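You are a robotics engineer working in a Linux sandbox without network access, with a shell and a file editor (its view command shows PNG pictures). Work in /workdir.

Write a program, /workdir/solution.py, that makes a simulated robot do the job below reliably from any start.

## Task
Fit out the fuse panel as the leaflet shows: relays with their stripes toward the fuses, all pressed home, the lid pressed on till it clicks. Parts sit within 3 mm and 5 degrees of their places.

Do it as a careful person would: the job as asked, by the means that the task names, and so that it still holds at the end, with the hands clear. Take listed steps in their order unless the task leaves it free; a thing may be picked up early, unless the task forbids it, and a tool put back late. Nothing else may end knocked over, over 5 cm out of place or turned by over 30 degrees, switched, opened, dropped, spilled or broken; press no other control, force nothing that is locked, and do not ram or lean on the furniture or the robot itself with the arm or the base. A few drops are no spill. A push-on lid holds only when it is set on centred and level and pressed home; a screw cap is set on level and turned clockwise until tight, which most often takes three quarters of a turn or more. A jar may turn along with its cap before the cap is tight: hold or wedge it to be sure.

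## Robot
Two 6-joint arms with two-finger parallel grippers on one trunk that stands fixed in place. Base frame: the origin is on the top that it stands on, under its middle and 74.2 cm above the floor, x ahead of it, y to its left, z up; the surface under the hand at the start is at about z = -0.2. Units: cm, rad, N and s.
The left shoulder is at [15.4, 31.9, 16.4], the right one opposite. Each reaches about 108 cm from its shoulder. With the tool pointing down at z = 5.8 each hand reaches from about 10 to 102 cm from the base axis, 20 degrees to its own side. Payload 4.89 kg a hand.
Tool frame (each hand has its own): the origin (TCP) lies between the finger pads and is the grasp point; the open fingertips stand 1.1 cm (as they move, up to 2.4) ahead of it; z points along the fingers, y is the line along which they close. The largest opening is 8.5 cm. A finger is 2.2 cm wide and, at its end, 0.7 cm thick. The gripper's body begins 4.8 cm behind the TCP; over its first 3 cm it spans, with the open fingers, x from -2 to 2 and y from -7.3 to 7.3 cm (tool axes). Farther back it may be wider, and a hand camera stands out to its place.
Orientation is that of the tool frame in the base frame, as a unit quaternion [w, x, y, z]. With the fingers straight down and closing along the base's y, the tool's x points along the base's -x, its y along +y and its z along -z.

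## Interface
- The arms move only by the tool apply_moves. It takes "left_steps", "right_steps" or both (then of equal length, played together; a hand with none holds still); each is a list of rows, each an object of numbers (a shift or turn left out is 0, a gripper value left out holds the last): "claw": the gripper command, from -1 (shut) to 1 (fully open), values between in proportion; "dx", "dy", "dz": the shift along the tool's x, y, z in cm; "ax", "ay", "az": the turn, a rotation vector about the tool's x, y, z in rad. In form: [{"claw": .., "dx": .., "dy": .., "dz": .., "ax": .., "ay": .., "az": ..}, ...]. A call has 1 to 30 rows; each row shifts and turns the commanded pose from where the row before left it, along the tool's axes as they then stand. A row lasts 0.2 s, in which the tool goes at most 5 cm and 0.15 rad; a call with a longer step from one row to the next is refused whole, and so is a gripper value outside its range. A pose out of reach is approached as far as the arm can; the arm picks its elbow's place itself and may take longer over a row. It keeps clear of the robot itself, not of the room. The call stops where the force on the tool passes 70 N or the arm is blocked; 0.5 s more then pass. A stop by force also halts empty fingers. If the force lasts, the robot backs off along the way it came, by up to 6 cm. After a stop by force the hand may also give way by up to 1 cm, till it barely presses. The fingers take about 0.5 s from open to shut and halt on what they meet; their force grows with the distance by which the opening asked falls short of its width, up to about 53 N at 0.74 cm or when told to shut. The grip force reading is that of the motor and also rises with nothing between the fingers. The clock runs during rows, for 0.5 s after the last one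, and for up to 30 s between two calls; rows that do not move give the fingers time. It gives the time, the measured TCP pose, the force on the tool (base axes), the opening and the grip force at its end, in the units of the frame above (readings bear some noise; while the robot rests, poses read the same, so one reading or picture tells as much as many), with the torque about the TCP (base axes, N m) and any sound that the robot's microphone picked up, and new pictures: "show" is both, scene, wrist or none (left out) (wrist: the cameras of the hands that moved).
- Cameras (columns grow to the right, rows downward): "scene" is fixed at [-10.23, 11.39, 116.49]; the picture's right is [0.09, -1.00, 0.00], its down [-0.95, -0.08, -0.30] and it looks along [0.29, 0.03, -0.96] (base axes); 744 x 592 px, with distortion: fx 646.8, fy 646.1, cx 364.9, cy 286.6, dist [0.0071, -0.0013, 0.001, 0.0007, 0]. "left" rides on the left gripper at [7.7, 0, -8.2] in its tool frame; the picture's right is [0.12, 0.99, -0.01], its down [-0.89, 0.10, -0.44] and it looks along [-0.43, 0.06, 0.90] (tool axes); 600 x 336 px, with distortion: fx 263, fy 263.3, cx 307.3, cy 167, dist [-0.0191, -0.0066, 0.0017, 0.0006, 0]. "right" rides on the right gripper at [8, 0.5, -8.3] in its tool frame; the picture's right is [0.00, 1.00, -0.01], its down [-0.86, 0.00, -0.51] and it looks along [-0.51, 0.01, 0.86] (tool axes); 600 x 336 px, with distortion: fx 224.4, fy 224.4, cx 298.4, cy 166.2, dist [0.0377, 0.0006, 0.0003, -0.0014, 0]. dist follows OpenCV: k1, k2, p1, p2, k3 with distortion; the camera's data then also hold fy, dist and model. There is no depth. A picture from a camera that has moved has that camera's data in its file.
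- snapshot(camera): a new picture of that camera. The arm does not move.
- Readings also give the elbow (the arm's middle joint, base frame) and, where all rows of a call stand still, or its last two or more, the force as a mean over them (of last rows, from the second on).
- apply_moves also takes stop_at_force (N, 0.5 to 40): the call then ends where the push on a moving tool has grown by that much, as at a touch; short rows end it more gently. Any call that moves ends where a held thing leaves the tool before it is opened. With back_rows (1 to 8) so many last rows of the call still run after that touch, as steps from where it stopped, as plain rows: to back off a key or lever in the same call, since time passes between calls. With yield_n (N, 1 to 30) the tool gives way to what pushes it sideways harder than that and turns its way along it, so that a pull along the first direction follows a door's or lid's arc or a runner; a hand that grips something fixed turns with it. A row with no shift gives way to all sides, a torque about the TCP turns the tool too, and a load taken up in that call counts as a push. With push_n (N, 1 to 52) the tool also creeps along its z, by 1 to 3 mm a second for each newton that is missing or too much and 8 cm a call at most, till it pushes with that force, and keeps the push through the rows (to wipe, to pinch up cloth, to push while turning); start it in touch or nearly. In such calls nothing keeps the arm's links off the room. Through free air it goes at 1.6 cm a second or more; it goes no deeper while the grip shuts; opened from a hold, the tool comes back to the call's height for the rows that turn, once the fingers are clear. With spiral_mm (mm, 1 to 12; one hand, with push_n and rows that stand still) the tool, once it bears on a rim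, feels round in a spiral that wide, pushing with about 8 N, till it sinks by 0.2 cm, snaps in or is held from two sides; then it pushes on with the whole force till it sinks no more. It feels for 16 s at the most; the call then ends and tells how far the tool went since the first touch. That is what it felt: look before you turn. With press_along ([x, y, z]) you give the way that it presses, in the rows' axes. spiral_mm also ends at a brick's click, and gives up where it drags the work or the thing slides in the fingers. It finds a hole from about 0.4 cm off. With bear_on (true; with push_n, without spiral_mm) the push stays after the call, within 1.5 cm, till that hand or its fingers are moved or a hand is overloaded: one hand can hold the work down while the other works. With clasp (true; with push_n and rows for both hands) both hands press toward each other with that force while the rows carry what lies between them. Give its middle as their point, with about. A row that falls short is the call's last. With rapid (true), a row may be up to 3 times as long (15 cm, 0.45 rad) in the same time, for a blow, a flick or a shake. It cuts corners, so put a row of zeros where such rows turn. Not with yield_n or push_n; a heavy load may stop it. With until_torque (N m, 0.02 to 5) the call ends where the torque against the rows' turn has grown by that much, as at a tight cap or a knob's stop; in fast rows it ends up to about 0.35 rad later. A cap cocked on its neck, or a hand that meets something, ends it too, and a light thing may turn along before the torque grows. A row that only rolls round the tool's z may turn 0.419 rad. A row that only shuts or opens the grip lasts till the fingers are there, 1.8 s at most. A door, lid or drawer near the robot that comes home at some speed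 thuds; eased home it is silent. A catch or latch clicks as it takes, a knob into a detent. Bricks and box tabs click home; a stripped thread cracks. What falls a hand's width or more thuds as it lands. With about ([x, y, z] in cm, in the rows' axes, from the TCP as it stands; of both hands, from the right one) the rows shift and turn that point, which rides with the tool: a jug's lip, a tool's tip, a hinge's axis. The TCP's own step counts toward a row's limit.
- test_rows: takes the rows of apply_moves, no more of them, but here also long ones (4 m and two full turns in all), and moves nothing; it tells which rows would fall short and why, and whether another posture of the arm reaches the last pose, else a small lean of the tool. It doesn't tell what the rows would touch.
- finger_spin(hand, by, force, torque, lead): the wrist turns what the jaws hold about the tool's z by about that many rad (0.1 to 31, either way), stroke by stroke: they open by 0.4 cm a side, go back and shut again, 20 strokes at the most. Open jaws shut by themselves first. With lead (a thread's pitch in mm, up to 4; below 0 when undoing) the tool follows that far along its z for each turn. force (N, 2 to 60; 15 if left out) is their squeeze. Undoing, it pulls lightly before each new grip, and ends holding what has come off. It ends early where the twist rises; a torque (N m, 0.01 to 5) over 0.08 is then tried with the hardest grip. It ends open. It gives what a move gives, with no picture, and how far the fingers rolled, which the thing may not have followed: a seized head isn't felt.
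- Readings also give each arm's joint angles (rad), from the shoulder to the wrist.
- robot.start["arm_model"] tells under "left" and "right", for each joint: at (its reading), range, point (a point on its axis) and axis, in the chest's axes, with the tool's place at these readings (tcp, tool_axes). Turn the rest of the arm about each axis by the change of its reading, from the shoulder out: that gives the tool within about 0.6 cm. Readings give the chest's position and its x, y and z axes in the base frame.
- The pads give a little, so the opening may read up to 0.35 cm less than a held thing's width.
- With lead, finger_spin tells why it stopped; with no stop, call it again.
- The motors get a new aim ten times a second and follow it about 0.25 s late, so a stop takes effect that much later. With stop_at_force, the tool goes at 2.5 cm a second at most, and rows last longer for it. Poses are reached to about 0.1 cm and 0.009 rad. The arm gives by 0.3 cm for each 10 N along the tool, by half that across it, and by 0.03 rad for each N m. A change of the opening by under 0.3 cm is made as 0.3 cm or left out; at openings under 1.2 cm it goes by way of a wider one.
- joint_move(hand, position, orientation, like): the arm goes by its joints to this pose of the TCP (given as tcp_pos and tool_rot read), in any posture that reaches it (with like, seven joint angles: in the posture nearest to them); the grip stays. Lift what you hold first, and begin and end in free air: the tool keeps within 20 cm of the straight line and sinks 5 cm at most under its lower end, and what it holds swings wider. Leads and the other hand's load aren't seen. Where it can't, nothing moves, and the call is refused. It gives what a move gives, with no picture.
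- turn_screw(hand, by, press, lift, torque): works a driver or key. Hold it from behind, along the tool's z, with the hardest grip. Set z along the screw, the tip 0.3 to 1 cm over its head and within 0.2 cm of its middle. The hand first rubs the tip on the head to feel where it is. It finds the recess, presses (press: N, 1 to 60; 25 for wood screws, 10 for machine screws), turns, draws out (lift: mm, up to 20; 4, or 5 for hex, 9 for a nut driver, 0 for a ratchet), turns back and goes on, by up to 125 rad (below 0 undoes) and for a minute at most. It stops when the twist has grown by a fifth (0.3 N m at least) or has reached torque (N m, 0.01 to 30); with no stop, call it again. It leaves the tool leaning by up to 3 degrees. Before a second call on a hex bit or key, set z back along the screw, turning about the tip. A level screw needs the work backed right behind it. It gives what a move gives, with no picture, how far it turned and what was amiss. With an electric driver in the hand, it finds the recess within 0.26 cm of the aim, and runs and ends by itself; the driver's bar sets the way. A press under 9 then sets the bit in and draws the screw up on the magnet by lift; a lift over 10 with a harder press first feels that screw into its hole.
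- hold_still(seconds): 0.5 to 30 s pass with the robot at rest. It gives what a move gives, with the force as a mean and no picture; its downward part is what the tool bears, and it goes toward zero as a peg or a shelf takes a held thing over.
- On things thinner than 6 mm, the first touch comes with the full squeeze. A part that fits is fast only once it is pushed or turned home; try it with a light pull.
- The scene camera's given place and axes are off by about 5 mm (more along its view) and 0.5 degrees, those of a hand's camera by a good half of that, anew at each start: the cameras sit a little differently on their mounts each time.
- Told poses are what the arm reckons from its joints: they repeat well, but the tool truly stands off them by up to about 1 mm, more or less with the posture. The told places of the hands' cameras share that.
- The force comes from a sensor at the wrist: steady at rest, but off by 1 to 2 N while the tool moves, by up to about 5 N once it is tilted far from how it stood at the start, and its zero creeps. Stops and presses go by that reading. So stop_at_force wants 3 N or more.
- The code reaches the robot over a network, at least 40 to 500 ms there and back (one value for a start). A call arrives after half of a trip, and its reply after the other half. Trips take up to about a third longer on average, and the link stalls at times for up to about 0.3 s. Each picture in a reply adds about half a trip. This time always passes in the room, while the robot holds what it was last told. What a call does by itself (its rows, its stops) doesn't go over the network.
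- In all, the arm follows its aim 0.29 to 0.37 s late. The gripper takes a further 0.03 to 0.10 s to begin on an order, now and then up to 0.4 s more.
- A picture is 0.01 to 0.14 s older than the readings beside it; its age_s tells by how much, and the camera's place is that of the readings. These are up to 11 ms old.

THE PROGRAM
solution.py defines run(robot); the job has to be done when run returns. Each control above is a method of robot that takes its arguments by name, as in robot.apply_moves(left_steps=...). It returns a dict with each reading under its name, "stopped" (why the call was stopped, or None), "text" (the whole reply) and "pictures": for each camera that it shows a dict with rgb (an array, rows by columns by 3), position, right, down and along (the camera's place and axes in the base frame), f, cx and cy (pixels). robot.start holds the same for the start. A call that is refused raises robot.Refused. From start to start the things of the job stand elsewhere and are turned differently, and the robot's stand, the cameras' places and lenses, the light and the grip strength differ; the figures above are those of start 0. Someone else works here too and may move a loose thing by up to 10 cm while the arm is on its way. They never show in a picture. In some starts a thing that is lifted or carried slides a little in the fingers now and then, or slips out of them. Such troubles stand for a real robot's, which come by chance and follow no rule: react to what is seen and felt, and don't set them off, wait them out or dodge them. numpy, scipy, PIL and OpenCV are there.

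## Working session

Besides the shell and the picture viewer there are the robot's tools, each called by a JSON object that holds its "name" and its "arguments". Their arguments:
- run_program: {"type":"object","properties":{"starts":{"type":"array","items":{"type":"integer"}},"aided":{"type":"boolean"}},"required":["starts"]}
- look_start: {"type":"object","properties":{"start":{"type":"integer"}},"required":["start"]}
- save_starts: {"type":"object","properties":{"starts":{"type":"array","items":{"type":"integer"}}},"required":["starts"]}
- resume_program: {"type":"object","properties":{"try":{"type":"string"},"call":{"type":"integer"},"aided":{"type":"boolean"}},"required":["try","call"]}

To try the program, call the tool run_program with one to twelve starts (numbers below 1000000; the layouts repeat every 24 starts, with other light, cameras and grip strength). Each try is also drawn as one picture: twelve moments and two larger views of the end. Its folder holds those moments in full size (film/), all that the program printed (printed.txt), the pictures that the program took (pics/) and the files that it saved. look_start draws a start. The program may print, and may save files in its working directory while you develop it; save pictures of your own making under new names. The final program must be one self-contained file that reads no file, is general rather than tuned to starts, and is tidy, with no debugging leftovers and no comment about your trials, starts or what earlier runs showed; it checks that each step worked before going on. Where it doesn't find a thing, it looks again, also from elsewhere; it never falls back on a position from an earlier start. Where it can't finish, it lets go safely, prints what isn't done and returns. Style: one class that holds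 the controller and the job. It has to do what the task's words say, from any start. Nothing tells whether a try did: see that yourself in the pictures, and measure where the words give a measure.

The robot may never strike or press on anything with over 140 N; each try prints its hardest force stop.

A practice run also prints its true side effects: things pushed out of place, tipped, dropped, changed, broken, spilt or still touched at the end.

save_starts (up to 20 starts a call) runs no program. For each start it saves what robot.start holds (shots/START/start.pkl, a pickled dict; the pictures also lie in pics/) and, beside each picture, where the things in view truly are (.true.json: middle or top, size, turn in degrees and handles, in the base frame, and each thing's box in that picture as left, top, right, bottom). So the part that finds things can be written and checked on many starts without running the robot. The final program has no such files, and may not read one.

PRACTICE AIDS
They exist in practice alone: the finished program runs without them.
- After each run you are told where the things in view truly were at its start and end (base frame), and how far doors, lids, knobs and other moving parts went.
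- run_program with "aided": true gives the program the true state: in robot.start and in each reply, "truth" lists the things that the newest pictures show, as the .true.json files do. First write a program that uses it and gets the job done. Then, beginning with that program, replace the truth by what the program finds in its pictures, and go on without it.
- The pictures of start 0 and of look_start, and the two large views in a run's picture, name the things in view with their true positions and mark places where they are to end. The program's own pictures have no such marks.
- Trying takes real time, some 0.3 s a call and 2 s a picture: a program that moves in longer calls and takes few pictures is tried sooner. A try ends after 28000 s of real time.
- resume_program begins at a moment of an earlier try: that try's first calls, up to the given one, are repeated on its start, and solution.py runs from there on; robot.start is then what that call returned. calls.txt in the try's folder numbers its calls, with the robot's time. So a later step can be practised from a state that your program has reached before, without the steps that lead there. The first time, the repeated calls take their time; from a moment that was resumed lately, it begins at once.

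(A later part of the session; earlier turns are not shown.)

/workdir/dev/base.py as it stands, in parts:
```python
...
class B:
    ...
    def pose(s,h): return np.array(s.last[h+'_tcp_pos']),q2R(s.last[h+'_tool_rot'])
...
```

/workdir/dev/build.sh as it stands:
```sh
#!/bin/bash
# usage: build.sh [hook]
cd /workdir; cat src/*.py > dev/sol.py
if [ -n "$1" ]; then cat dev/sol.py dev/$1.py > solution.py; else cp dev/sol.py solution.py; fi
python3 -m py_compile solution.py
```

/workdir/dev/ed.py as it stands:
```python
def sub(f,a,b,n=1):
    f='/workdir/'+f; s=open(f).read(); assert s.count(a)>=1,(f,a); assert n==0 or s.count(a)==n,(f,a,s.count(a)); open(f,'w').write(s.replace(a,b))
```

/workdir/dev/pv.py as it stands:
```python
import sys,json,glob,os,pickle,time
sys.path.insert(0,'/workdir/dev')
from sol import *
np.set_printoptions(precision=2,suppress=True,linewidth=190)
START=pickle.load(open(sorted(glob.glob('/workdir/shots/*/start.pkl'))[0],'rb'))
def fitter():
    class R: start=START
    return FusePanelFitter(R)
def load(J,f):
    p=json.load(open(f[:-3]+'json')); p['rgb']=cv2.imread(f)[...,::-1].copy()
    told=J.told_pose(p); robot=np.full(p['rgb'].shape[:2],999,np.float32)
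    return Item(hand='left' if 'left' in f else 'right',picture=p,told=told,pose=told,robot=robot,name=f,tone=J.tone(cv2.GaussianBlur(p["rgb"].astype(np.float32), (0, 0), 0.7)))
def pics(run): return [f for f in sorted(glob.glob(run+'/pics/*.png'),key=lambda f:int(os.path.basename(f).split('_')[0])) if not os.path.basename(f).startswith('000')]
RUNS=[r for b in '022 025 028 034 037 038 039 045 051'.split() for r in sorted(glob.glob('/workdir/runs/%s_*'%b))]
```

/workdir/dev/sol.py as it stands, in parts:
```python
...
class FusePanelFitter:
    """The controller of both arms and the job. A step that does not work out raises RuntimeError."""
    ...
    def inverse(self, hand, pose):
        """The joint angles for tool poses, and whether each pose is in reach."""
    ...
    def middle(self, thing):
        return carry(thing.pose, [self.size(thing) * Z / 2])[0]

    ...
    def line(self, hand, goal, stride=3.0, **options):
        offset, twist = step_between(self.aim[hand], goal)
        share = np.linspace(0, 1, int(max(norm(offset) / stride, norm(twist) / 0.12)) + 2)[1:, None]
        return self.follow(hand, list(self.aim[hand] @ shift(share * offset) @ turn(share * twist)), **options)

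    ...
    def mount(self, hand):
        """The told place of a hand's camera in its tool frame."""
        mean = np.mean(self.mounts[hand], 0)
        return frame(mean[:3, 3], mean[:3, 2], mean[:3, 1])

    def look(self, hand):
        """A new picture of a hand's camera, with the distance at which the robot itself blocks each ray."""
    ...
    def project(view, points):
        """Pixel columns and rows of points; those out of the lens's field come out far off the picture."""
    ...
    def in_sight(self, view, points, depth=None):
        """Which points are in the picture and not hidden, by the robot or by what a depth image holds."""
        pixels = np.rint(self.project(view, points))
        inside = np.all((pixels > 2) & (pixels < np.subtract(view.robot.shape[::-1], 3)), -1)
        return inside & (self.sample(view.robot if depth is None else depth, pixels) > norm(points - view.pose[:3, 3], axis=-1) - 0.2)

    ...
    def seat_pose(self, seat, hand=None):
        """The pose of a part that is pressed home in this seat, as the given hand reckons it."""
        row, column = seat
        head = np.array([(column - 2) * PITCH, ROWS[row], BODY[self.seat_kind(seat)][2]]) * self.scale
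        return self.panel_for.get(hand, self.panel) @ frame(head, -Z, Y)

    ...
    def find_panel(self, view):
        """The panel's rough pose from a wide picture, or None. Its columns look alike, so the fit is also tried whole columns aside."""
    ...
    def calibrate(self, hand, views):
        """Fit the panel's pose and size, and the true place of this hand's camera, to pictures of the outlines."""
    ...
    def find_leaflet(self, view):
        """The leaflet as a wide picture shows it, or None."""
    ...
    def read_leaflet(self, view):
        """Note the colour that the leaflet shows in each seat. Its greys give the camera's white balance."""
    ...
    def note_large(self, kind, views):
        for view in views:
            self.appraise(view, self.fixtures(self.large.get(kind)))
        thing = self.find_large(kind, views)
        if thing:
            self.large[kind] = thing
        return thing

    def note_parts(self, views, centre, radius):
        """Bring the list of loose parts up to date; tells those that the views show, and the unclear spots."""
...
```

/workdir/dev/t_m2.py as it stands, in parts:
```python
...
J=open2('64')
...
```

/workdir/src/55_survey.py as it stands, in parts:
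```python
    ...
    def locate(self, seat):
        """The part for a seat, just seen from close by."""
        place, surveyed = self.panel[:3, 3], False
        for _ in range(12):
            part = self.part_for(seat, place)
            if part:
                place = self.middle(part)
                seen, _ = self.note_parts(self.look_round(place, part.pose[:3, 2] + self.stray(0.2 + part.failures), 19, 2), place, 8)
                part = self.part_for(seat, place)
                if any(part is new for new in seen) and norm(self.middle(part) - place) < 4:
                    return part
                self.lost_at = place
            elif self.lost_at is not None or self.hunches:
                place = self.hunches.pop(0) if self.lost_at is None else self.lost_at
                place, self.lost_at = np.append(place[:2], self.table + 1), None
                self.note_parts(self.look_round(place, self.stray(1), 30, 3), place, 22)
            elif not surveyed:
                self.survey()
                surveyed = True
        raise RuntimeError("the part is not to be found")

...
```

View /workdir/tmp/sheet_051.png

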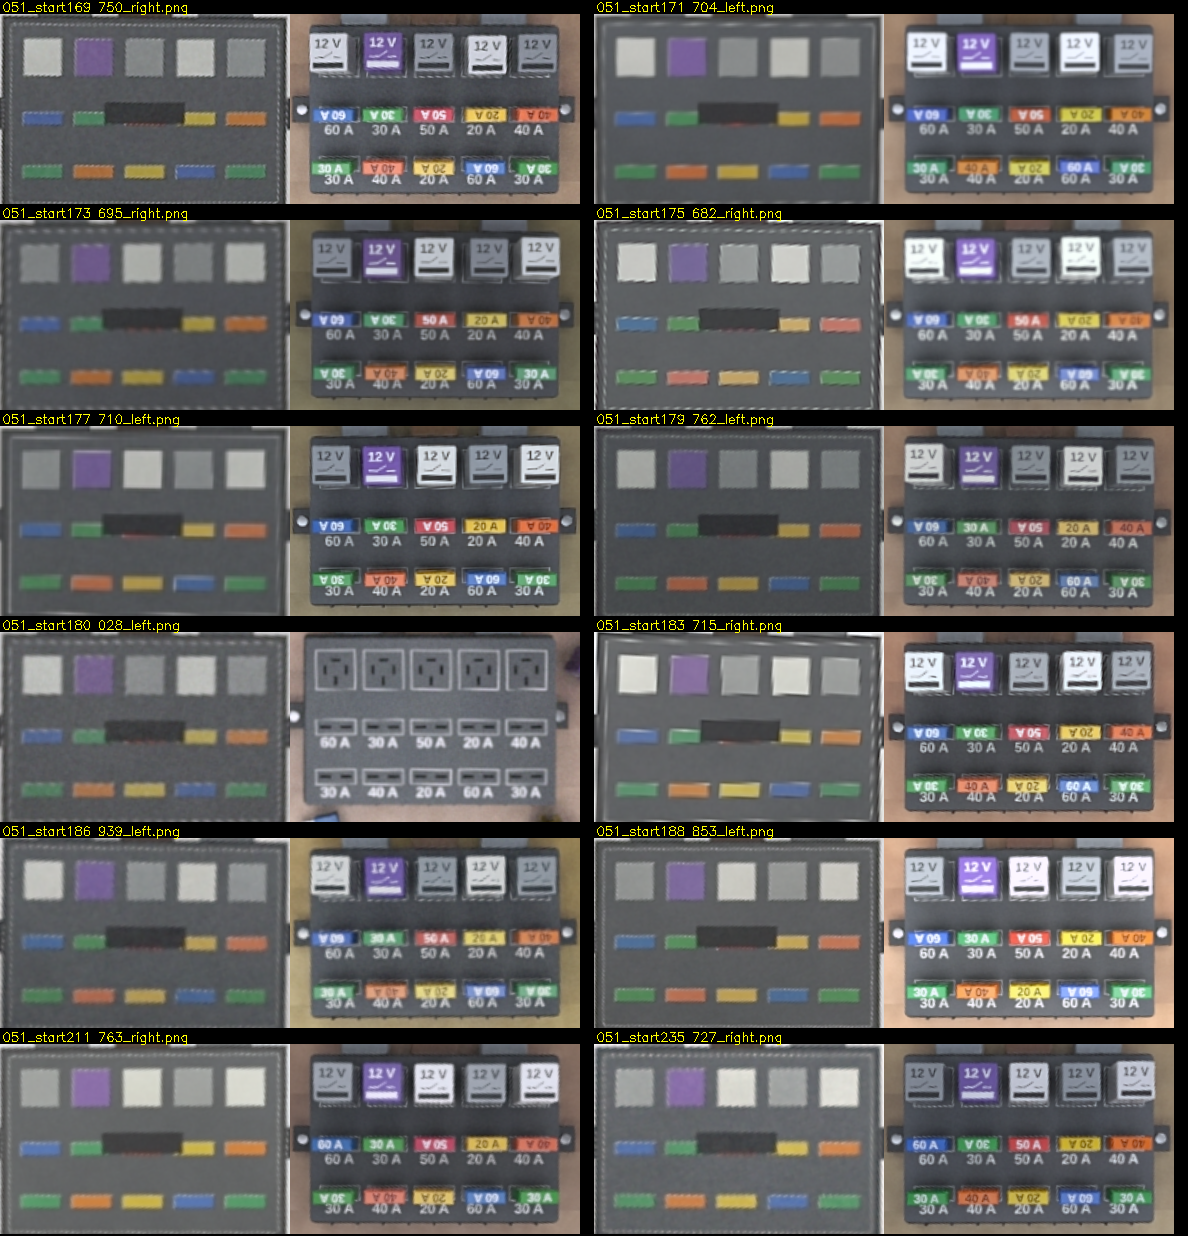

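View /workdir/runs/051_start186/film.png

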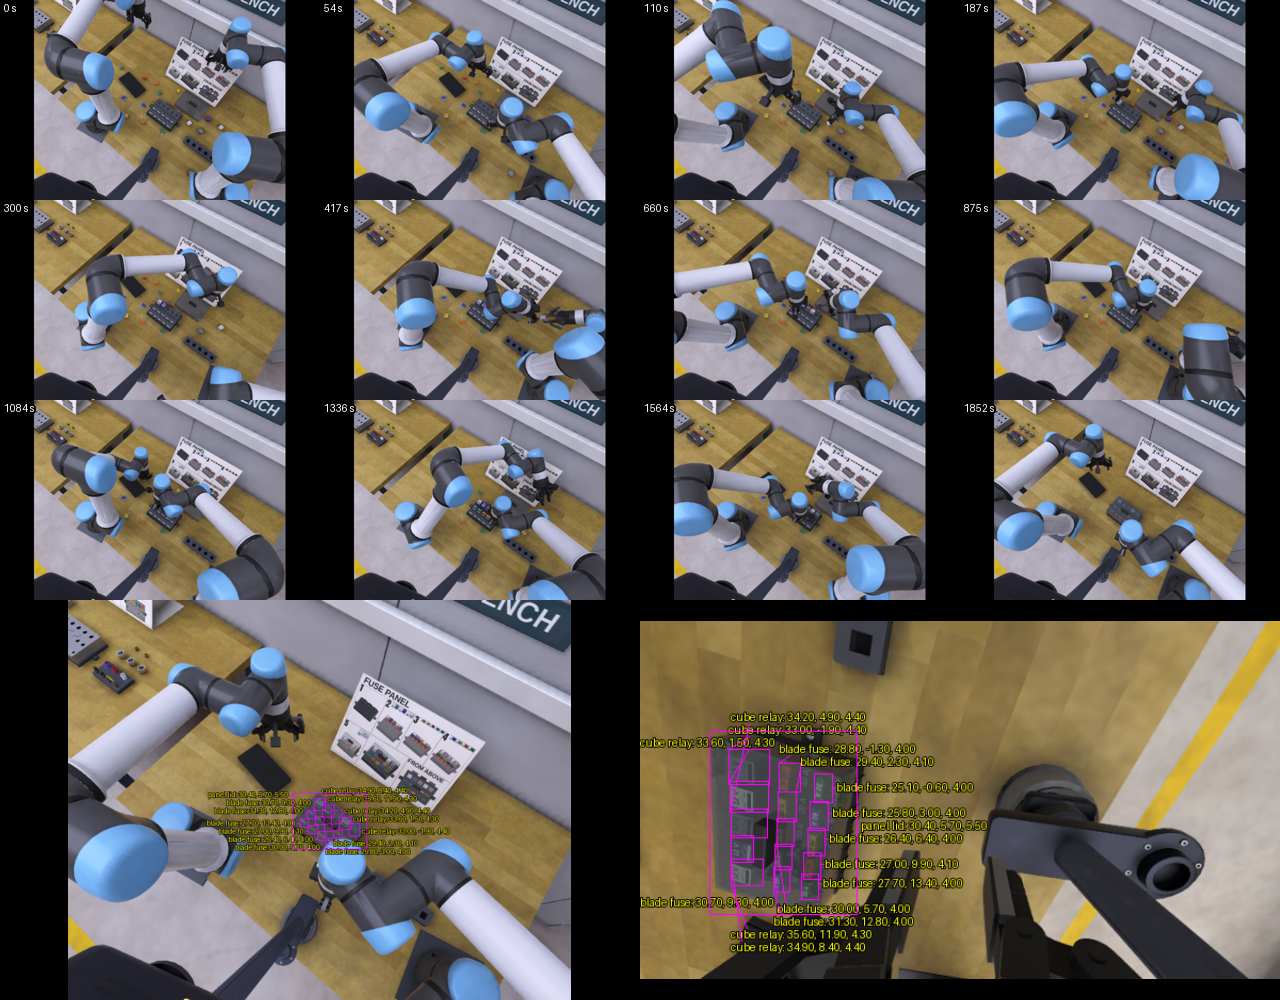

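```bash
cd /workdir && md5sum solution.py && cat src/50_things.py && cat dev/resume.py && cat dev/r2.py
```

```text
e40885f03099e318263aae5d8c727864  solution.py

    # ------------------------------------------------------------------ fitting shapes to pictures

    def balanced(self, view):
        """A picture's tones with the camera's colour cast taken out."""
        return view.tone - self.tone(100 * self.white[view.hand]) * np.float32((0, 1, 1))

    def appraise(self, view, boxes):
        """Note for each pixel how far off the known things are, and how surely something else shows there."""
        eye, rays = view.pose[:3, 3], self.rays[view.hand][1::3, 1::3] @ view.pose[:3, :3].T
        known, bench, paper = (cv2.resize(self.ray_depth(eye, rays, group), view.robot.shape[::-1], interpolation=cv2.INTER_NEAREST)
                               for group in (boxes, [self.bench()], [self.leaflet_box(1)]))
        view.depth = np.min([view.robot, known + 0.3, paper], 0)
        tone = self.balanced(view)
        bare = tone[(bench < view.depth) & (tone[..., 1] - tone[..., 2] > 0.15)]
        if len(bare) > 5000:
            self.wood[view.hand] = np.median(bare, 0)
        wood = self.wood[view.hand]
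        chroma, light = tone[..., 1:], tone[..., 0] - wood[0]
        share = np.clip(chroma @ wood[1:] / (wood[1:] @ wood[1:]), 0.8, 1.25)
        odd = ramp(norm(chroma - share[..., None] * wood[1:], axis=-1), 0.07, 0.17)

        def lighter_than(ground):
            return light - cv2.blur(light * np.float32(ground), (91, 91)) / (cv2.blur(np.float32(ground), (91, 91)) + 0.02)
        odd = np.maximum(odd, ramp(lighter_than((bench < view.depth) * (1 - odd)), 0.15, 0.28) * (bench < view.depth))
        dull = cv2.dilate(np.uint8(known < 999), np.ones((7, 7))) > 0
        signs = ramp(norm(chroma, axis=-1), 0.25, 0.4), ramp(light, -0.1, 0.15), ramp(lighter_than(known < view.depth), 0.12, 0.32)
        odd[dull] *= np.max(signs, 0)[dull]
        view.layers = np.dstack([tone, odd])

    def across(self, view, points, along, offsets):
        """A view's layers at some pixels to either side of edges, and how long the edges look there."""
        pixels = self.project(view, points)
        stretch = self.project(view, points + 0.1 * along) - pixels
        normal = unit(stretch)[..., ::-1] * (1, -1)
        values = self.sample(view.layers, pixels + np.multiply.outer(offsets, normal))
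        return values, norm(stretch, axis=-1) * self.in_sight(view, points, view.depth)

    def box_score(self, views, size, colour=None):
        """A score for poses of a box: how well its edges and its colour show in the views."""
        edges = [(axis, a * np.roll(axis, 1), b * np.roll(axis, 2), share)
                 for axis in (X, Y, Z) for a, b, share in product((-1, 1), (-1, 1), (-0.38, -0.13, 0.13, 0.38))]
        points = np.array([share * axis + (a + b) / 2 for axis, a, b, share in edges]) * size
        faces = np.array([[a, b] for _, a, b, _ in edges])

        def score(poses):
            total, weight = 2.0, 8.0
            world = carry(poses, points)
            along = np.cross(faces[:, 0], faces[:, 1]) @ np.swapaxes(poses[:, :3, :3], 1, 2)
            for view in views:
                facing = dot(unit(carry(inv(poses), [view.pose[:3, 3]]) - points)[:, :, None], faces) > 0
                rim = facing[..., 0] != facing[..., 1]
                values, length = self.across(view, world, np.where(facing[..., :1], along, -along), (1.2, 3.5, -1.2, -3.5))
                member = values[..., 3]
                if colour is not None:
                    leeway = 0.12 + 0.55 * norm(colour[1:])
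                    member = member * ramp(norm((values[..., :3] - colour) / (0.8 + 2 * leeway, leeway, leeway), axis=-1), 1.4, 0.8)
                contrast = np.tanh(4 * norm(values[0, ..., :3] - values[2, ..., :3], axis=-1))
                outline = 0.4 * contrast + 0.3 * (member[:2] - member[2:]).sum(0)
                crease = facing.all(-1)
                total = total + np.sum(length * (rim * outline + 0.2 * crease * contrast), 1)
                weight = weight + np.sum(length * (rim + 0.1 * crease), 1)
            return total / weight
        return score

    def fit_box(self, score, pose, spread, normal=None):
        """Improve a box's pose, freely or sliding on the plane with this normal; spread is in cm and rad."""
        basis = np.eye(4) if normal is None else frame(0 * Z, normal @ pose[:3, :3], (0.5, 0.6, 0.7))

        def poses(rows):
            return pose @ basis @ shift(rows[..., :3]) @ turn(rows[..., 3:]) @ basis.T

        free = np.repeat(spread, 3) * (1 if normal is None else (1, 1, 0, 0, 0, 1))
        row, quality = self.climb(lambda rows: score(poses(rows)), np.zeros(6), free, 16 if normal is None else 9, 72)
        return poses(row), quality

    def pin_score(self, views, kind, pose):
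        """How well the edges of a part's pins show in the views."""
        width, (start, length) = PIN_WIDTH[kind], (BODY[kind][2], BELOW_BODY[kind][2])
        marks = []
        for x, y, flat in PINS[kind]:
            marks += [((x, y, start + share * length) + side * width * flat, Z) for side in (-0.5, 0.5) for share in (0.3, 0.55, 0.8)]
            marks += [((x, y, start + length) + side * width * flat, flat) for side in (-0.2, 0.2)]
        points, along = np.swapaxes(marks, 0, 1)
        points, along = carry(pose, points * self.scale), along @ pose[:3, :3].T
        if points[:, 2].min() < self.table - 0.4:
            return 0
        total, weight = 1.0, 3.0
        for view in views:
            rays = points - view.pose[:3, 3]
            values, length = self.across(view, points, along, (-1.7, 1.7))
            length *= self.ray_depth(view.pose[:3, 3], unit(rays), self.boxes_of(Item(kind=kind, pose=pose))[:1]) > norm(rays, axis=1)
            brassy = ramp(-values[..., 2].min(0), 0.15, 0.4) if kind == "relay" else 1
            total += length @ (brassy * np.tanh(4 * norm(values[0, :, :3] - values[1, :, :3], axis=1)))
            weight += length.sum()
        return total / weight

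    def print_score(self, views, kind, colour, near):
        """A score for poses of a relay near a given one: how well the print on its head matches the views."""
        points = grid(*[np.linspace(-1.32, 1.32, 23)] * 2, [0])
        ink = np.max([ramp(norm(points[:, None, :2] - np.linspace(ends[:2], ends[2:], 30), axis=-1).min(1) - thickness / 2, 0.1, -0.1)
                      for *ends, thickness in RELAY_PRINT], 0) * (1 if colour.saturation > 0.25 else -1)
        zones = [np.digitize(points[:, 1], (-0.95, -0.55, 0.15)) == zone for zone in range(4)]
        weights = [(kind == "relay") * ramp(unit(near[:3, 3] - view.pose[:3, 3]) @ near[:3, 2], 0.3, 0.7) for view in views]

        def pattern(values):
            return np.concatenate([unit(values[..., zone] - values[..., zone].mean(-1, keepdims=True)) / 2 for zone in zones], -1)

        def score(poses):
            total = np.zeros(poses.shape[:-2])
            for view, weight in zip(views, weights):
                if weight:
                    total += weight * pattern(self.sample(view.tone[..., 0], self.project(view, carry(poses, points * self.scale)))) @ pattern(ink)
            return total / max(sum(weights), 0.5)
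        return score

    @staticmethod
    def by_stripe(printed, pose):
        """A part's pose, turned by quarters about its axis where its print clearly asks for that."""
        nudges = grid(*[np.linspace(-0.48, 0.48, 9)] * 2, [0], np.linspace(-0.28, 0.28, 5))
        turned = pose @ spin(Z, np.arange(4) * np.pi / 2)
        matches = printed(turned[:, None] @ shift(nudges[:, :3]) @ spin(Z, nudges[:, 3])).max(1)
        return turned[matches.argmax() if matches.max() > 0.52 else 0]

    # ------------------------------------------------------------------ finding loose things

    def nearest_views(self, views, point, count):
        seeing = [view for view in views if self.in_sight(view, point, view.depth)]
        return sorted(seeing, key=lambda view: norm(view.pose[:3, 3] - point))[:count]

    def colour_at(self, views, point):
        """The tone of what lies at a point, its hue and saturation, and how light it is beside the bench."""
        patch = point + grid(*[(-0.4, -0.2, 0, 0.2, 0.4)] * 2, [0])
        around = point * (1, 1, 0) + grid(*[np.linspace(-9, 9, 16)] * 2, [self.table])
        readings = []
        for view in self.nearest_views(views, point, 4) or views:
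            pixels = self.project(view, patch)
            tone = np.median(self.sample(view.layers, pixels)[:, :3], 0)
            hue, saturation = self.hue(view.hand, np.median(self.sample(view.picture["rgb"], pixels), 0))
            bench = self.sample(view.layers, self.project(view, around))
            bench = bench[(bench[:, 3] < 0.3) & self.in_sight(view, around, view.depth), 0]
            readings.append([*tone, np.cos(hue), np.sin(hue), saturation, tone[0] - np.median([*bench, self.wood[view.hand][0]])])
        *tone, cos, sin, saturation, light = np.median(readings, 0)
        return Item(tone=np.array(tone), hue=np.arctan2(sin, cos), saturation=saturation, light=light)

    @staticmethod
    def colour_gap(a, b, tint=0.0, glare=0.0):
        """How unlike two colours are; about 1 between red and orange, and between grey and white."""
        vivid = [ramp(colour.saturation, 0.2, 0.3) for colour in (a, b)]
        hue = np.abs((a.hue - b.hue - tint + np.pi) % (2 * np.pi) - np.pi) / 0.3
        return 4 * abs(vivid[0] - vivid[1]) + min(vivid) * hue + (1 - max(vivid)) * np.abs(a.light - b.light - glare) / 0.4

    def chart(self, views, cells):
        """For points over the bench, how surely an unknown thing is there."""
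        total, weight = 0, 1e-6
        for view in views:
            trust = self.in_sight(view, cells, view.depth) / np.sum((cells - view.pose[:3, 3]) ** 2, -1)
            total, weight = total + trust * self.sample(view.layers[..., 3], self.project(view, cells)), weight + trust
        return np.float32(total / weight)

    def bench_cells(self):
        pose, half = self.bench()
        u, v = (np.arange(-reach, reach, CELL) for reach in half[:2])
        return carry(pose, grid(u, v, half[2:])).reshape(len(u), len(v), 3)

    def find_large(self, kind, views):
        """The lid or a holder, if the views show it."""
        size = np.multiply(BELOW_BODY.get(kind, BODY[kind]), self.scale)
        cells = self.bench_cells() + size * Z
        chart = self.chart(views, cells)
        offsets = grid(*[np.arange(-40, 41) * CELL] * 2, [0]).reshape(81, 81, 3)
        guesses = []
        for angle in np.arange(0, np.pi, 0.1):
            beyond = box_distance(offsets, [box(spin(Z, angle), 0 * Z, size)])
            inside, ring = beyond < 0, (beyond > 0) & (beyond < 2)
            match = cv2.filter2D(chart, -1, inside / inside.sum() - 0.5 * ring / ring.sum(), borderType=cv2.BORDER_CONSTANT)
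            guesses.append((match.max(), angle, cells.reshape(-1, 3)[match.argmax()]))
        match, angle, top = max(guesses, key=lambda guess: guess[0])
        if match < 0.6:
            return None
        pose = frame(top - size * Z / 2, -Z, (self.panel @ spin(Z, angle))[:3, 1])
        score = self.box_score(self.nearest_views(views, top, 6), size)
        pose, quality = self.fit_box(score, self.fit_box(score, pose, (0.6, 0.05), Z)[0], (0.15, 0.015), Z)
        return Item(kind=kind, pose=shift((BODY[kind][2] * self.scale * (kind == "lid") + size[2] / 2) * Z) @ pose, quality=quality, failures=0)

    def patch_score(self, views, size, centre):
        """A score for poses of a large box: how well it covers what is unknown round a point, and no bare bench."""
        samples = []
        for view in views:
            eye, rays = view.pose[:3, 3], self.rays[view.hand][::5, ::5] @ view.pose[:3, :3].T
            telling = (self.ray_depth(eye, rays, [self.bench()]) < view.depth[::5, ::5]) & (norm(np.cross(rays, centre - eye), axis=-1) < 21)
            samples.append((eye, rays[telling], view.layers[::5, ::5, 3][telling] - 0.5))
        return lambda poses: np.array([sum(odd @ (self.ray_depth(eye, rays, [(pose, size / 2)]) < 999) for eye, rays, odd in samples) for pose in poses])

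    def find_lid(self, views, place):
        """The lid near a place, or None. After a fall it may lie aslant on something."""
        for view in views:
            self.appraise(view, self.fixtures())
        (to_handle, handle), (to_shell, shell) = self.boxes_of(Item(kind="lid", pose=np.eye(4)))
        covers, rim, grip = self.patch_score(views, 2 * shell, place), self.box_score(views, 2 * shell), self.box_score(views, 2 * handle)

        def score(poses):
            return rim(poses) + 0.5 * grip(poses @ inv(to_shell) @ to_handle)
        level = self.upright(grid(*np.add.outer(place[:2], np.arange(-9, 10, 3)), self.table + shell[2], np.arange(0, np.pi, 0.32))) @ spin(X, np.pi)
        start, fits = level[covers(level).argmax()], []
        for normal in (Z, None, None, None):
            rough = self.fit_box(covers, start, (1.5, 0.15), normal)[0]
            pose, quality = self.fit_box(score, self.fit_box(score, rough, (0.5, 0.05), normal)[0], (0.15, 0.015), normal)
            if normal is Z or pose[2, 3] > start[2, 3] + 0.5:
                fits.append(Item(kind="lid", pose=pose @ inv(to_shell), quality=quality, failures=0))
        lid = max(fits, key=lambda fit: fit.quality)
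        return lid if lid.quality > 0.4 else None

    def kind_of(self, colour):
        return self.seat_kind(min(SEATS, key=lambda seat: self.colour_gap(colour, self.plan[seat])))

    def fit_body(self, views, point, size, tone):
        """The pose of a part's body near a point, and how well it fits. Most lie flat; some stand or lean."""
        score = self.box_score(views, size, tone)
        fits = []
        for height in np.unique(np.round([self.table, point[2] - 0.8], 2)) + size[1] / 2:
            places = self.upright(grid(*np.add.outer(point[:2], (-0.6, -0.2, 0.2, 0.6)), [height], np.arange(0, np.pi, 0.2)))
            lying = places @ spin(X, np.pi / 2)
            fits.append(self.fit_box(score, lying[score(lying).argmax()], (0.25, 0.12), Z))
        pose, quality = max(fits, key=lambda fit: fit[1])
        if quality > 0.8 or len(views) < 2:
            return pose, quality
        places = self.upright(grid(*np.add.outer(point[:2], (-0.5, 0, 0.5)), point[2] + np.arange(-0.5, 2.1, 0.5), np.arange(0, np.pi, 0.3)))
        rests = [np.eye(4), spin(Y, np.pi / 2), spin(X, np.pi / 2)] if np.ptp(size) > 1 else [np.eye(4)]
        for start in [pose] + [places[score(places @ rest).argmax()] @ rest for rest in rests]:
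            raised, merit = self.fit_box(score, start, (0.25, 0.15))
            lowest = raised[2, 3] - np.abs(raised[2, :3]) @ size / 2 - self.table
            propped = box_distance(raised[:3, 3], self.fixtures()) < 2.3 or raised[2, 3] > self.table + size[1] / 2 + 0.45
            if merit - 0.05 > quality and lowest > -0.2 and propped:
                pose, quality = raised, merit - 0.05
        return pose, quality

    def fit_part(self, views, point):
        """The fuse or relay that shows at a point, or None."""
        views = self.nearest_views(views, point, 4)
        if not views:
            return None
        colour = self.colour_at(views, point)
        for _ in range(2):
            kind = self.kind_of(colour)
            size = np.multiply(BODY[kind], self.scale)
            pose, quality = self.fit_body(views, point, size, colour.tone)
            colour = self.colour_at(views, pose[:3, 3] + 0.45 * Z / np.max(np.abs(pose[2, :3]) / size))
            if self.kind_of(colour) == kind:
                options = [pose @ twist @ shift(-size * Z / 2) for twist in CUBE_TURNS
                           if np.allclose(np.abs(twist[:3, :3]) @ size, size, atol=0.4)]
                pose = max(options, key=lambda option: self.pin_score(views, kind, option))
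                pose = self.by_stripe(self.print_score(views, kind, colour, pose), pose)
                return Item(kind=kind, pose=pose, colour=colour, quality=quality, failures=0)
        return None

    def find_parts(self, views, centre, radius):
        """The fuses and relays that the views show within a radius, and the spots where something shows that fits neither."""
        cells = self.bench_cells()
        for pose, half in self.fixtures():
            if abs(pose[2, 2]) > 0.99 and half.max() > 4:
                covered = box_distance(cells, [(pose, half + 99 * Z)]) < 0
                cells[covered, 2] = np.maximum(cells[covered, 2], pose[2, 3] + half[2])
        cells += 0.8 * Z
        chart = self.chart(views, cells)
        peaks = cv2.GaussianBlur(chart, (0, 0), 0.7 / CELL) - 0.7 * cv2.GaussianBlur(chart, (0, 0), 3 / CELL)
        found = (peaks == cv2.dilate(peaks, np.ones((5, 5)))) & (peaks > 0.3) & (norm((cells - centre)[..., :2], axis=-1) < radius)
        parts, taken = [], [self.boxes_of(part)[0] for part in self.seated.values()]
        spots = sorted(zip(peaks[found], cells[found]), key=lambda spot: -spot[0])[:30]
        for peak, point in spots:
            part = self.fit_part(views, point) if box_distance(point, taken) > 0.3 else None
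            if part and part.quality > 0.42 and box_distance(self.middle(part), [*taken, *self.panel_boxes(), self.leaflet_box(1)]) > 0:
                part.quality = min(part.quality, peak + 0.12)
                parts.append(part)
                taken += self.boxes_of(part)
        return parts, [point for _, point in spots if box_distance(point, taken) > 2]
"""resume.py RUN PIC BODYFILE : builds solution.py = sol + log hook that restores the state of that picture and runs BODYFILE"""
import sys,base64,zlib,subprocess,textwrap; sys.path.insert(0,'/workdir/dev')
subprocess.run(['/workdir/dev/build.sh'])
from r2 import *
J=open2(sys.argv[1]); st=dict(J.pics[int(sys.argv[2])]['state']); st.pop('reply'); st.pop('aim')
s0=J.robot.start; base={'arm_model':s0['arm_model'],'chest position':s0['chest position']}
blob=base64.b64encode(zlib.compress(pickle.dumps((st,base)))).decode()
h=open('/workdir/dev/log.py').read()
h=h.replace("    J = FusePanelFitter(robot);","""    import base64, zlib
    st, base = pickle.loads(zlib.decompress(base64.b64decode('%s')))
    fake = dict(position=[0, 0, 0], along=[0, 0, 1], down=[0, 1, 0])
    robot.start.update(base, pictures={k: fake for k in HANDS})
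    J = FusePanelFitter(robot); vars(J).update(st);"""%blob)
h=h.replace("    try: J.work()\n","    try:\n"+textwrap.indent(open(sys.argv[3]).read(),'        '))
open('/workdir/dev/_res.py','w').write(h); subprocess.run(['/workdir/dev/build.sh','_res'])
import sys; sys.path.insert(0,'/workdir/dev')
from t_find import *
def stream(d):
    with open(d+'/rec2.pkl','rb') as f:
        try:
            while 1: yield pickle.load(f)
        except (EOFError,pickle.UnpicklingError): return
def open2(d):
    if not os.path.isdir(d): d=os.path.dirname(sorted(glob.glob('/workdir/runs/*_start'+d+'/rec2.pkl'))[-1])
    S=list(stream(d))
    class R: start=S[0]; Refused=ValueError
    J=FusePanelFitter(R); J.pics=[r for r in S[1:] if 'n' in r]; J.fails=[r for r in S[1:] if 'fail' in r]; J.name=d.split('/')[-1]; return J
def at(J,r):
    import copy
    vars(J).update(copy.deepcopy(r['state']))
def pic(J,n):
    r=J.pics[n]; at(J,r); p=dict(r['picture'],rgb=cv2.imdecode(r['picture']['rgb'],1))
    J.robot.snapshot=lambda camera:{'pictures':{camera:p}}
    v=J.look(r['hand']); v.tag=r['tag']; v.truth=r['truth']; v.n=n; return v
def true_pose(J,t,near):
    """true pose of a part, with the symmetric variant nearest to a guess (axis & centre only are sure)"""
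    return t
def held_err(J,hand,T):
    p=J.held[hand]; P=J.tool(hand)@p.grip; L=(BODY[p.kind][2]+BELOW_BODY[p.kind][2])*J.scale; c=carry(P,[(0,0,L/2)])[0]
    T=[t for t in T or [] if t['name'].split()[-1]==p.kind and norm(c-t['centre'])<3]
    if not T: return None
    t=T[0]; return (t['centre']-c)@J.tool(hand)[:3,:3], t['tilt']-np.degrees(np.arccos(np.clip(-P[2,2],-1,1)))
def groups(J):
    """in-hand picture groups"""
    out=[];i=0
    while i<len(J.pics):
        r=J.pics[i]; H=[h for h,t in r['state']['held'].items() if t and t.kind!='lid']; g=[i]
        if H:
            if i+1<len(J.pics) and J.pics[i+1]['tag']==r['tag'] and J.pics[i+1]['hand']!=r['hand'] and (r['hand']=='left' or 'plug_in' in r['tag']): g.append(i+1)
            out.append((H[0],g))
        i=g[-1]+1
    return out
if __name__=='__main__':
    J=open2(sys.argv[1]); ims=[];line=''
    for h,g in groups(J):
        V=[pic(J,n) for n in g]; e=held_err(J,h,sum([v.truth or [] for v in V],[])); p=J.held[h]; p.pose=J.tool(h)@p.grip
        line+='%3d %s %s | '%(g[0],p.kind[0],'-' if e is None else '%5.2f %5.2f %5.2f %3d'%(*e[0],e[1]))
        if 'plug_in' in V[0].tag: print(line); line=''
        ims+=[draw(J,v,p,75,1.5) for v in V]
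    mont(ims[:80],10)
```

```bash
cd /workdir && cat > dev/t_186.py <<'E'
from pv import *
run='/workdir/runs/051_start186'; J=fitter(); P=pics(run); pt=np.array([5.5,-23.4,1.1]); ims=[]; line=[]
for f in P:
    n=int(os.path.basename(f).split('_')[0])
    if n>480: break
    v=load(J,f); p=v.picture
    hit=np.array(p['position'])-np.array(p['along'])*p['position'][2]/p['along'][2]
    if n>140: line.append('%d%s(%.0f,%.0f|%.0f)'%(n,v.hand[0],hit[0],hit[1],p['position'][2]))
    if J.in_sight(v,pt) and norm(pt-v.pose[:3,3])<42:
        x,y=J.project(v,pt).astype(int); im=np.pad(p['rgb'],((40,40),(40,40),(0,0)))[y:y+80,x:x+80]
        im=cv2.resize(im,(120,120)); cv2.putText(im,str(n),(2,12),0,.45,(255,255,0),1); ims.append(im)
print(' '.join(line)); ims=ims[:60]; ims+=[0*ims[0]]*(-len(ims)%10)
cv2.imwrite('/workdir/tmp/c186.png',np.vstack([np.hstack(ims[i:i+10]) for i in range(0,len(ims),10)])[...,::-1])
E
cd dev && python3 t_186.py
```

```text
143l(35,-4|15) 144r(43,25|28) 148l(35,7|22) 160r(5,-27|19) 162r(7,-21|21) 168l(5,-23|18) 175l(38,-24|28) 177l(33,-22|28) 179l(37,-25|28) 182l(54,-9|28) 184l(48,-8|29) 186l(52,-9|28) 188l(32,-17|22) 191l(35,-18|19) 193l(33,-19|18) 202l(42,15|24) 203r(68,53|19) 212l(44,18|29) 213r(63,45|14) 215r(33,4|23) 227r(37,-32|18) 229r(43,-28|19) 234r(41,-30|18) 241l(52,-47|21) 242r(38,-19|23) 249l(49,-42|15) 250r(39,-22|27) 254l(34,-1|22) 267l(37,2|21) 269l(38,-4|20) 271l(37,-15|18) 273l(36,-9|20) 276l(36,-9|21) 278l(37,-4|22) 280l(35,-9|28) 282l(36,-7|28) 284l(35,-5|28) 286l(36,1|19) 288l(43,-1|19) 291l(44,-2|28) 293l(45,2|28) 295l(41,5|28) 297l(56,-11|23) 299l(47,-15|23) 301l(53,-12|28) 303l(51,-11|28) 305l(49,-12|28) 308l(36,-7|20) 310l(42,-8|19) 312l(39,-9|19) 314l(39,-16|19) 317r(38,-17|28) 319r(40,-18|28) 321r(43,-12|28) 324r(56,-9|28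) 326r(48,-5|28) 328r(46,-10|28) 330r(36,3|19) 332r(43,-1|19) 334r(43,0|19) 337r(40,-6|19) 339r(42,-7|19) 341r(37,-12|18) 343r(41,-13|28) 345r(35,-11|28) 347r(37,-14|28) 349r(37,-0|19) 351r(44,-1|19) 354r(45,-0|28) 356r(39,-3|28) 358r(43,-4|28) 360r(47,-6|28) 362r(48,-9|28) 364r(47,-7|28) 366r(37,1|21) 368r(42,-4|21) 371r(43,-3|28) 373r(39,-3|28) 375r(39,-4|28) 377r(49,-4|28) 379r(48,-5|28) 381r(54,-5|28) 383r(29,10|28) 385r(30,10|28) 388r(32,14|28) 391l(-2,29|28) 393l(-4,29|30) 395l(-6,29|29) 399r(-3,-29|28) 401r(-1,-29|28) 403r(-3,-28|30) 405l(-6,47|29) 407l(-7,49|26) 409l(-6,47|22) 411r(-8,-51|24) 414r(-6,-48|25) 416r(-5,-46|26) 432r(19,-53|28) 434r(18,-55|28) 436r(18,-55|29) 438r(18,-46|22) 440r(19,-47|23) 444r(17,-45|11) 455l(53,-520|21) 456r(125,465|18) 464l(102,1172|17) 465r(117,450|20) 470l(33,-4|22) 480l(34,6|30)
```

View /workdir/tmp/c186.png

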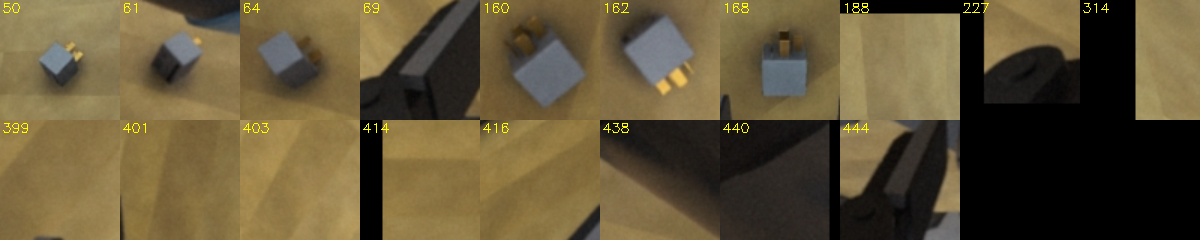

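```bash
cd /workdir && cat > dev/t_186b.py <<'E'
from pv import *
run='/workdir/runs/051_start186'; J=fitter(); P=pics(run); line=[]
for f in P[10:28]+P[-22:]:
    n=int(os.path.basename(f).split('_')[0]); p=json.load(open(f[:-3]+'json'))
    hit=np.array(p['position'])-np.array(p['along'])*p['position'][2]/p['along'][2]
    line.append('%d%s(%.0f,%.0f|%.0f)'%(n,'l' if 'left' in f else 'r',hit[0],hit[1],p['position'][2]))
print(' '.join(line))
n=['267_left','269_left','308_left','330_right','366_right','440_right']
im=[cv2.imread(f'{run}/pics/{k}.png') for k in n]
for i,k in zip(im,n): cv2.putText(i,k,(5,15),0,0.5,(0,255,255),1)
cv2.imwrite('/workdir/tmp/m186.png',np.vstack([np.hstack(im[i:i+2]) for i in range(0,6,2)]))
E
cd dev && python3 t_186b.py
```

```text
31l(30,9|20) 34l(73,-11|16) 36l(40,17|29) 39l(52,15|29) 41l(60,41|28) 44l(35,48|28) 46l(20,21|29) 50l(16,-27|27) 54r(35,-5|29) 56r(48,-13|29) 59r(44,-39|28) 61r(22,-36|28) 64r(16,-5|29) 66r(12,22|28) 69r(30,-14|19) 71r(36,-11|18) 74r(34,-10|19) 85l(43,-47|23) 847l(31,8|17) 848r(57,29|19) 853l(26,1|22) 865l(23,2|18) 867l(17,2|18) 872l(19,2|18) 878l(23,1|18) 880l(17,2|18) 883r(18,-3|18) 885r(11,-1|18) 888r(13,-1|16) 905l(30,3|24) 906r(37,23|25) 913l(28,6|19) 914r(34,22|31) 919l(25,-2|22) 939l(34,6|30) 941r(40,-2|32) 943r(37,-6|33) 946r(41,-10|32) 948r(43,-3|32) 953r(46,-6|23)
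```

View /workdir/tmp/m186.png

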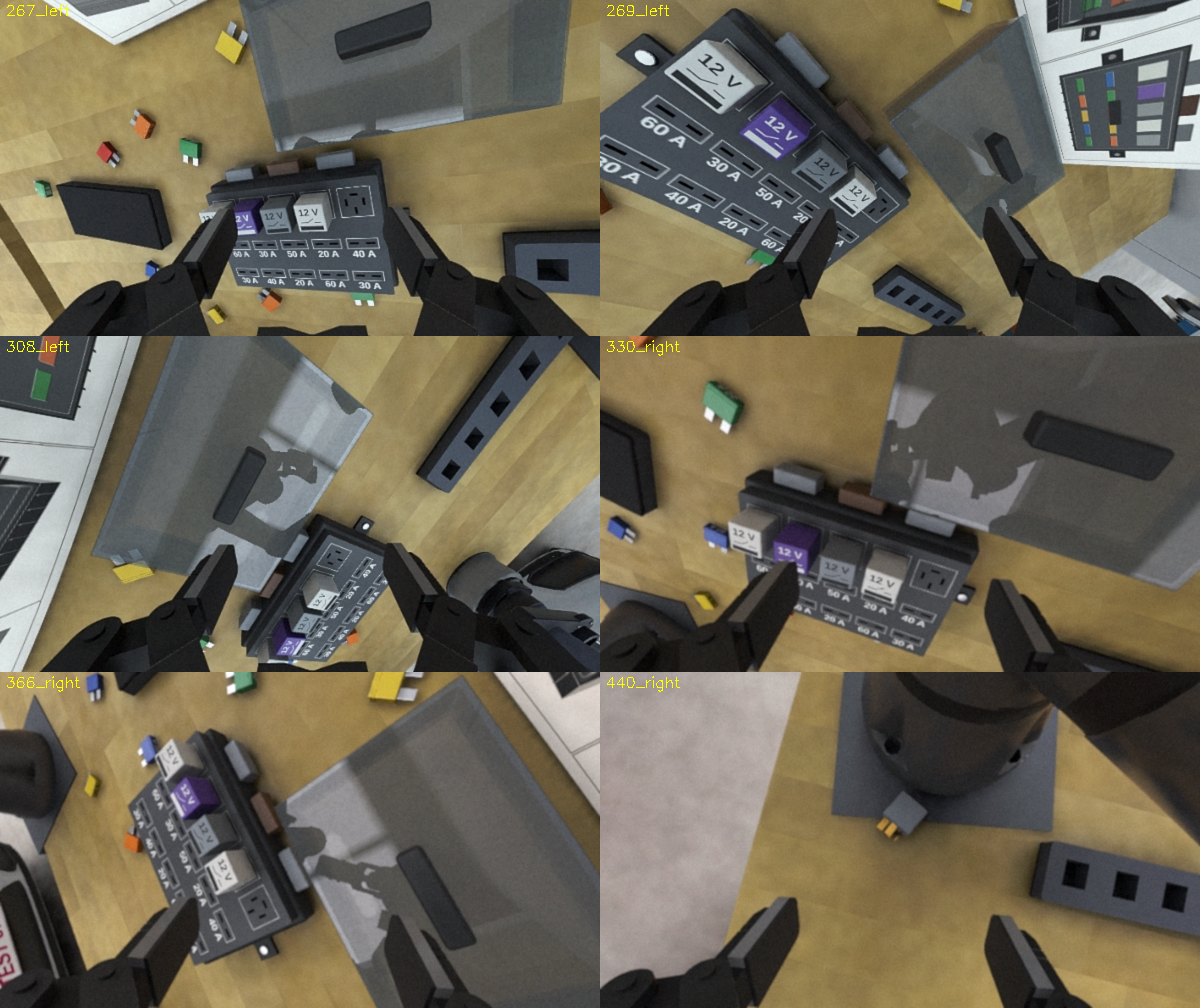

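{"name": "save_starts", "arguments": {"starts": [186]}}

```text
shots/186: start.pkl, pics/000_scene.true.json, pics/000_right.true.json, pics/000_left.true.json
```

```bash
cd /workdir && cat > dev/t_186c.py <<'E'
from pv import *
run='/workdir/runs/051_start186'; S=pickle.load(open('/workdir/shots/186/start.pkl','rb'))
class R: start=S
J=FusePanelFitter(R); P={int(os.path.basename(f).split('_')[0]):f for f in pics(run)}; N=sorted(P)
J.reply=dict(S)
def get(n):
    v=load(J,P[n]); h=v.hand; T=v.told@inv(J.mount(h)); q=J.inverse(h,T)[0]
    J.reply=dict(S); J.reply.update({h+'_tcp_pos':T[:3,3],h+'_tool_rot':np.roll(Rotation.from_matrix(T[:3,:3]).as_quat(),1),h+'_joint angles':np.insert(q,2,0)})
    R.snapshot=lambda camera:{'pictures':{camera:v.picture}}
    return J.look(h)
J.panel=J.find_panel(get(N[0])); J.leaflet=J.find_leaflet(get(N[1]))
for k in (2,7):
    V=[get(n) for n in N[k:k+4]]; J.calibrate(V[0].hand,V); J.leaflet=J.find_leaflet(get(N[1])); J.read_leaflet(get(N[k+4]))
V=[get(n) for n in N[12:24]]
for kind in ("lid", "fuse holder", "relay holder"):
    t=J.note_large(kind,V); print(kind,t and J.middle(t))
def show(tag,found): print(tag,' | '.join('%s %s q%.2f'%(p.kind[0],J.middle(p).round(1),p.quality) for p in found if p.kind=='relay' or tag=='survey'))
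f,u=J.note_parts(V,J.panel[:3,3],99); show('survey',f); print(np.round(u))
for c in range(4): J.seated[0,c]=Item(kind='relay',pose=J.seat_pose((0,c)))
for g in ([175,177,179],[182,184,186],[267,269],[271,273],[276,278],[280,282,284],[286,288],[291,293,295],[297,299],[301,303,305],[308,310],[312,314],[317,319,321],[324,326,328],[330,332],[343,345,347],[354,356,358],[360,362,364],[371,373,375],[432,434,436],[438,440]):
    V=[get(n) for n in g]; c=np.mean([v.pose[:3,3] for v in V],0)*(1,1,0)
    show(g,J.note_parts(V,c,22 if len(g)>2 else 8)[0])
E
cd dev && python3 t_186c.py
```

```text
lid [42.09 -7.45  5.25]
fuse holder [39.81 36.19  0.78]
relay holder [ 20.87 -23.26   0.78]
survey f [48.8 31.   0.3] q0.79 | f [28.5 36.3  0.3] q0.77 | r [  5.9 -23.9   1.2] q0.70 | f [30.3 21.3  0.3] q0.75 | f [48.4 51.1  0.3] q0.70 | r [ 32.8 -11.1   1.2] q0.80 | r [ 31.2 -19.5   1.2] q0.75 | r [ 39.6 -30.1   1.2] q0.72 | f [19.7 15.5  0.3] q0.65 | f [20.1  2.   0.3] q0.84 | f [44.1 16.1  0.3] q0.74 | f [49.3 21.8  0.3] q0.72 | r [ 41.3 -20.9   1.2] q0.80 | f [18.3 27.3  0.3] q0.74 | f [51.3  5.2  0.3] q0.83
[[ 53.  -1.   1.]
 [ 50. -17.   1.]
 [ 53.  -3.   1.]
 [ 52.  -8.   1.]
 [ 52.  -5.   1.]
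 [ 52. -10.   1.]
 [ 51. -13.   1.]
 [ 27.  14.   4.]]
[175, 177, 179] r [ 39.6 -29.9   1.2] q0.80 | r [ 31.2 -19.6   1.2] q0.74
[182, 184, 186] r [ 39.9 -30.    1.2] q0.63 | r [ 31.5 -19.8   1.2] q0.62 | r [40.  -6.1  4.4] q0.48 | r [51.3 -0.5  2.8] q0.44
[267, 269] 
[271, 273] 
[276, 278] 
[280, 282, 284] r [51.5 -0.5  1.2] q0.43 | r [ 48.7 -16.9   1.2] q0.43 | r [40.1  1.4  1.3] q0.48
[286, 288] 
[291, 293, 295] r [51.5 -0.5  1.2] q0.42
[297, 299] 
[301, 303, 305] 
[308, 310] 
[312, 314] 
[317, 319, 321] r [ 48.2 -17.2   1.2] q0.47
[324, 326, 328] 
[330, 332] 
[343, 345, 347] r [51.3 -0.6  2.5] q0.44 | r [40.8  1.   3.7] q0.47
[354, 356, 358] r [ 48.4 -15.8   1.2] q0.43 | r [51.4 -0.4  1.2] q0.46
[360, 362, 364] r [41.   1.1  3.5] q0.55
[371, 373, 375] 
[432, 434, 436] r [ 15.7 -45.3   1.2] q0.61
[438, 440] r [ 15.7 -45.3   1.2] q0.67
```

```bash
cd /workdir && python3 - <<'E'
import sys; sys.path.insert(0,'dev')
from ed import sub
sub('src/55_survey.py', """                place = self.middle(part)
                seen, _ =""", """                place, credible = self.middle(part), part.quality > 0.58
                seen, _ =""")
sub('src/55_survey.py', """                    return part
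                self.lost_at = place
""", """                    return part
                if credible:
                    self.lost_at = place
""")
E
dev/build.sh && diff dev/final_c.py solution.py; cp solution.py dev/final_d.py; md5sum solution.py
```

```text
717,718c717,718
<         """The panel's rough pose from a wide picture, or None."""
<         rows = grid(np.arange(15, 48, 0.7), np.arange(-25, 25, 0.7), [self.table + 3.5], np.arange(-2.3, -0.8, 0.08), [0.96])
---
>         """The panel's rough pose from a wide picture, or None. Its columns look alike, so the fit is also tried whole columns aside."""
>         rows = grid(np.arange(15, 48, 0.7), np.arange(-25, 25, 0.7), [self.table + 3.5], np.arange(-2.3, -0.8, 0.08), (0.92, 0.98))
720,722c720,727
<         scores = np.concatenate([coarse(batch) for batch in np.array_split(rows, 20)])
<         fits = [self.climb(fine, rows[i], (0.3, 0.3, 0, 0.03, 0.03)) for i in np.argsort(-scores)[:8]]
<         row, quality = max(fits, key=lambda fit: fit[1])
---
> 
>         def best_fit(starts):
>             return max((self.climb(fine, start, (0.3, 0.3, 0, 0.03, 0.03)) for start in starts), key=lambda fit: fit[1])
> 
>         scores = np.concatenate([coarse(batch) for batch in np.array_split(rows, 40)])
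>         row, _ = best_fit(rows[np.argsort(-scores)[:12]])
>         column = np.append(PITCH * row[4] * self.upright(row)[:3, 0], (0, 0))
>         row, quality = best_fit(row + np.outer(range(-2, 3), column))
753a759,760
>         if np.max([seen.reshape(len(SEATS), -1).mean(1) for seen, _, _ in marks], 0).min() < 0.6:
>             raise RuntimeError("a socket is not where the panel was taken to be")
1117c1124
<         self.panel = self.find_panel(view)
---
>         self.panel, self.panel_for = self.find_panel(view), {}
1202c1209
<                 place = self.middle(part)
---
>                 place, credible = self.middle(part), part.quality > 0.58
1207c1214,1215
<                 self.lost_at = place
---
>                 if credible:
>                     self.lost_at = place
e2671c63863b9184f68a330f647e51f6  solution.py
```

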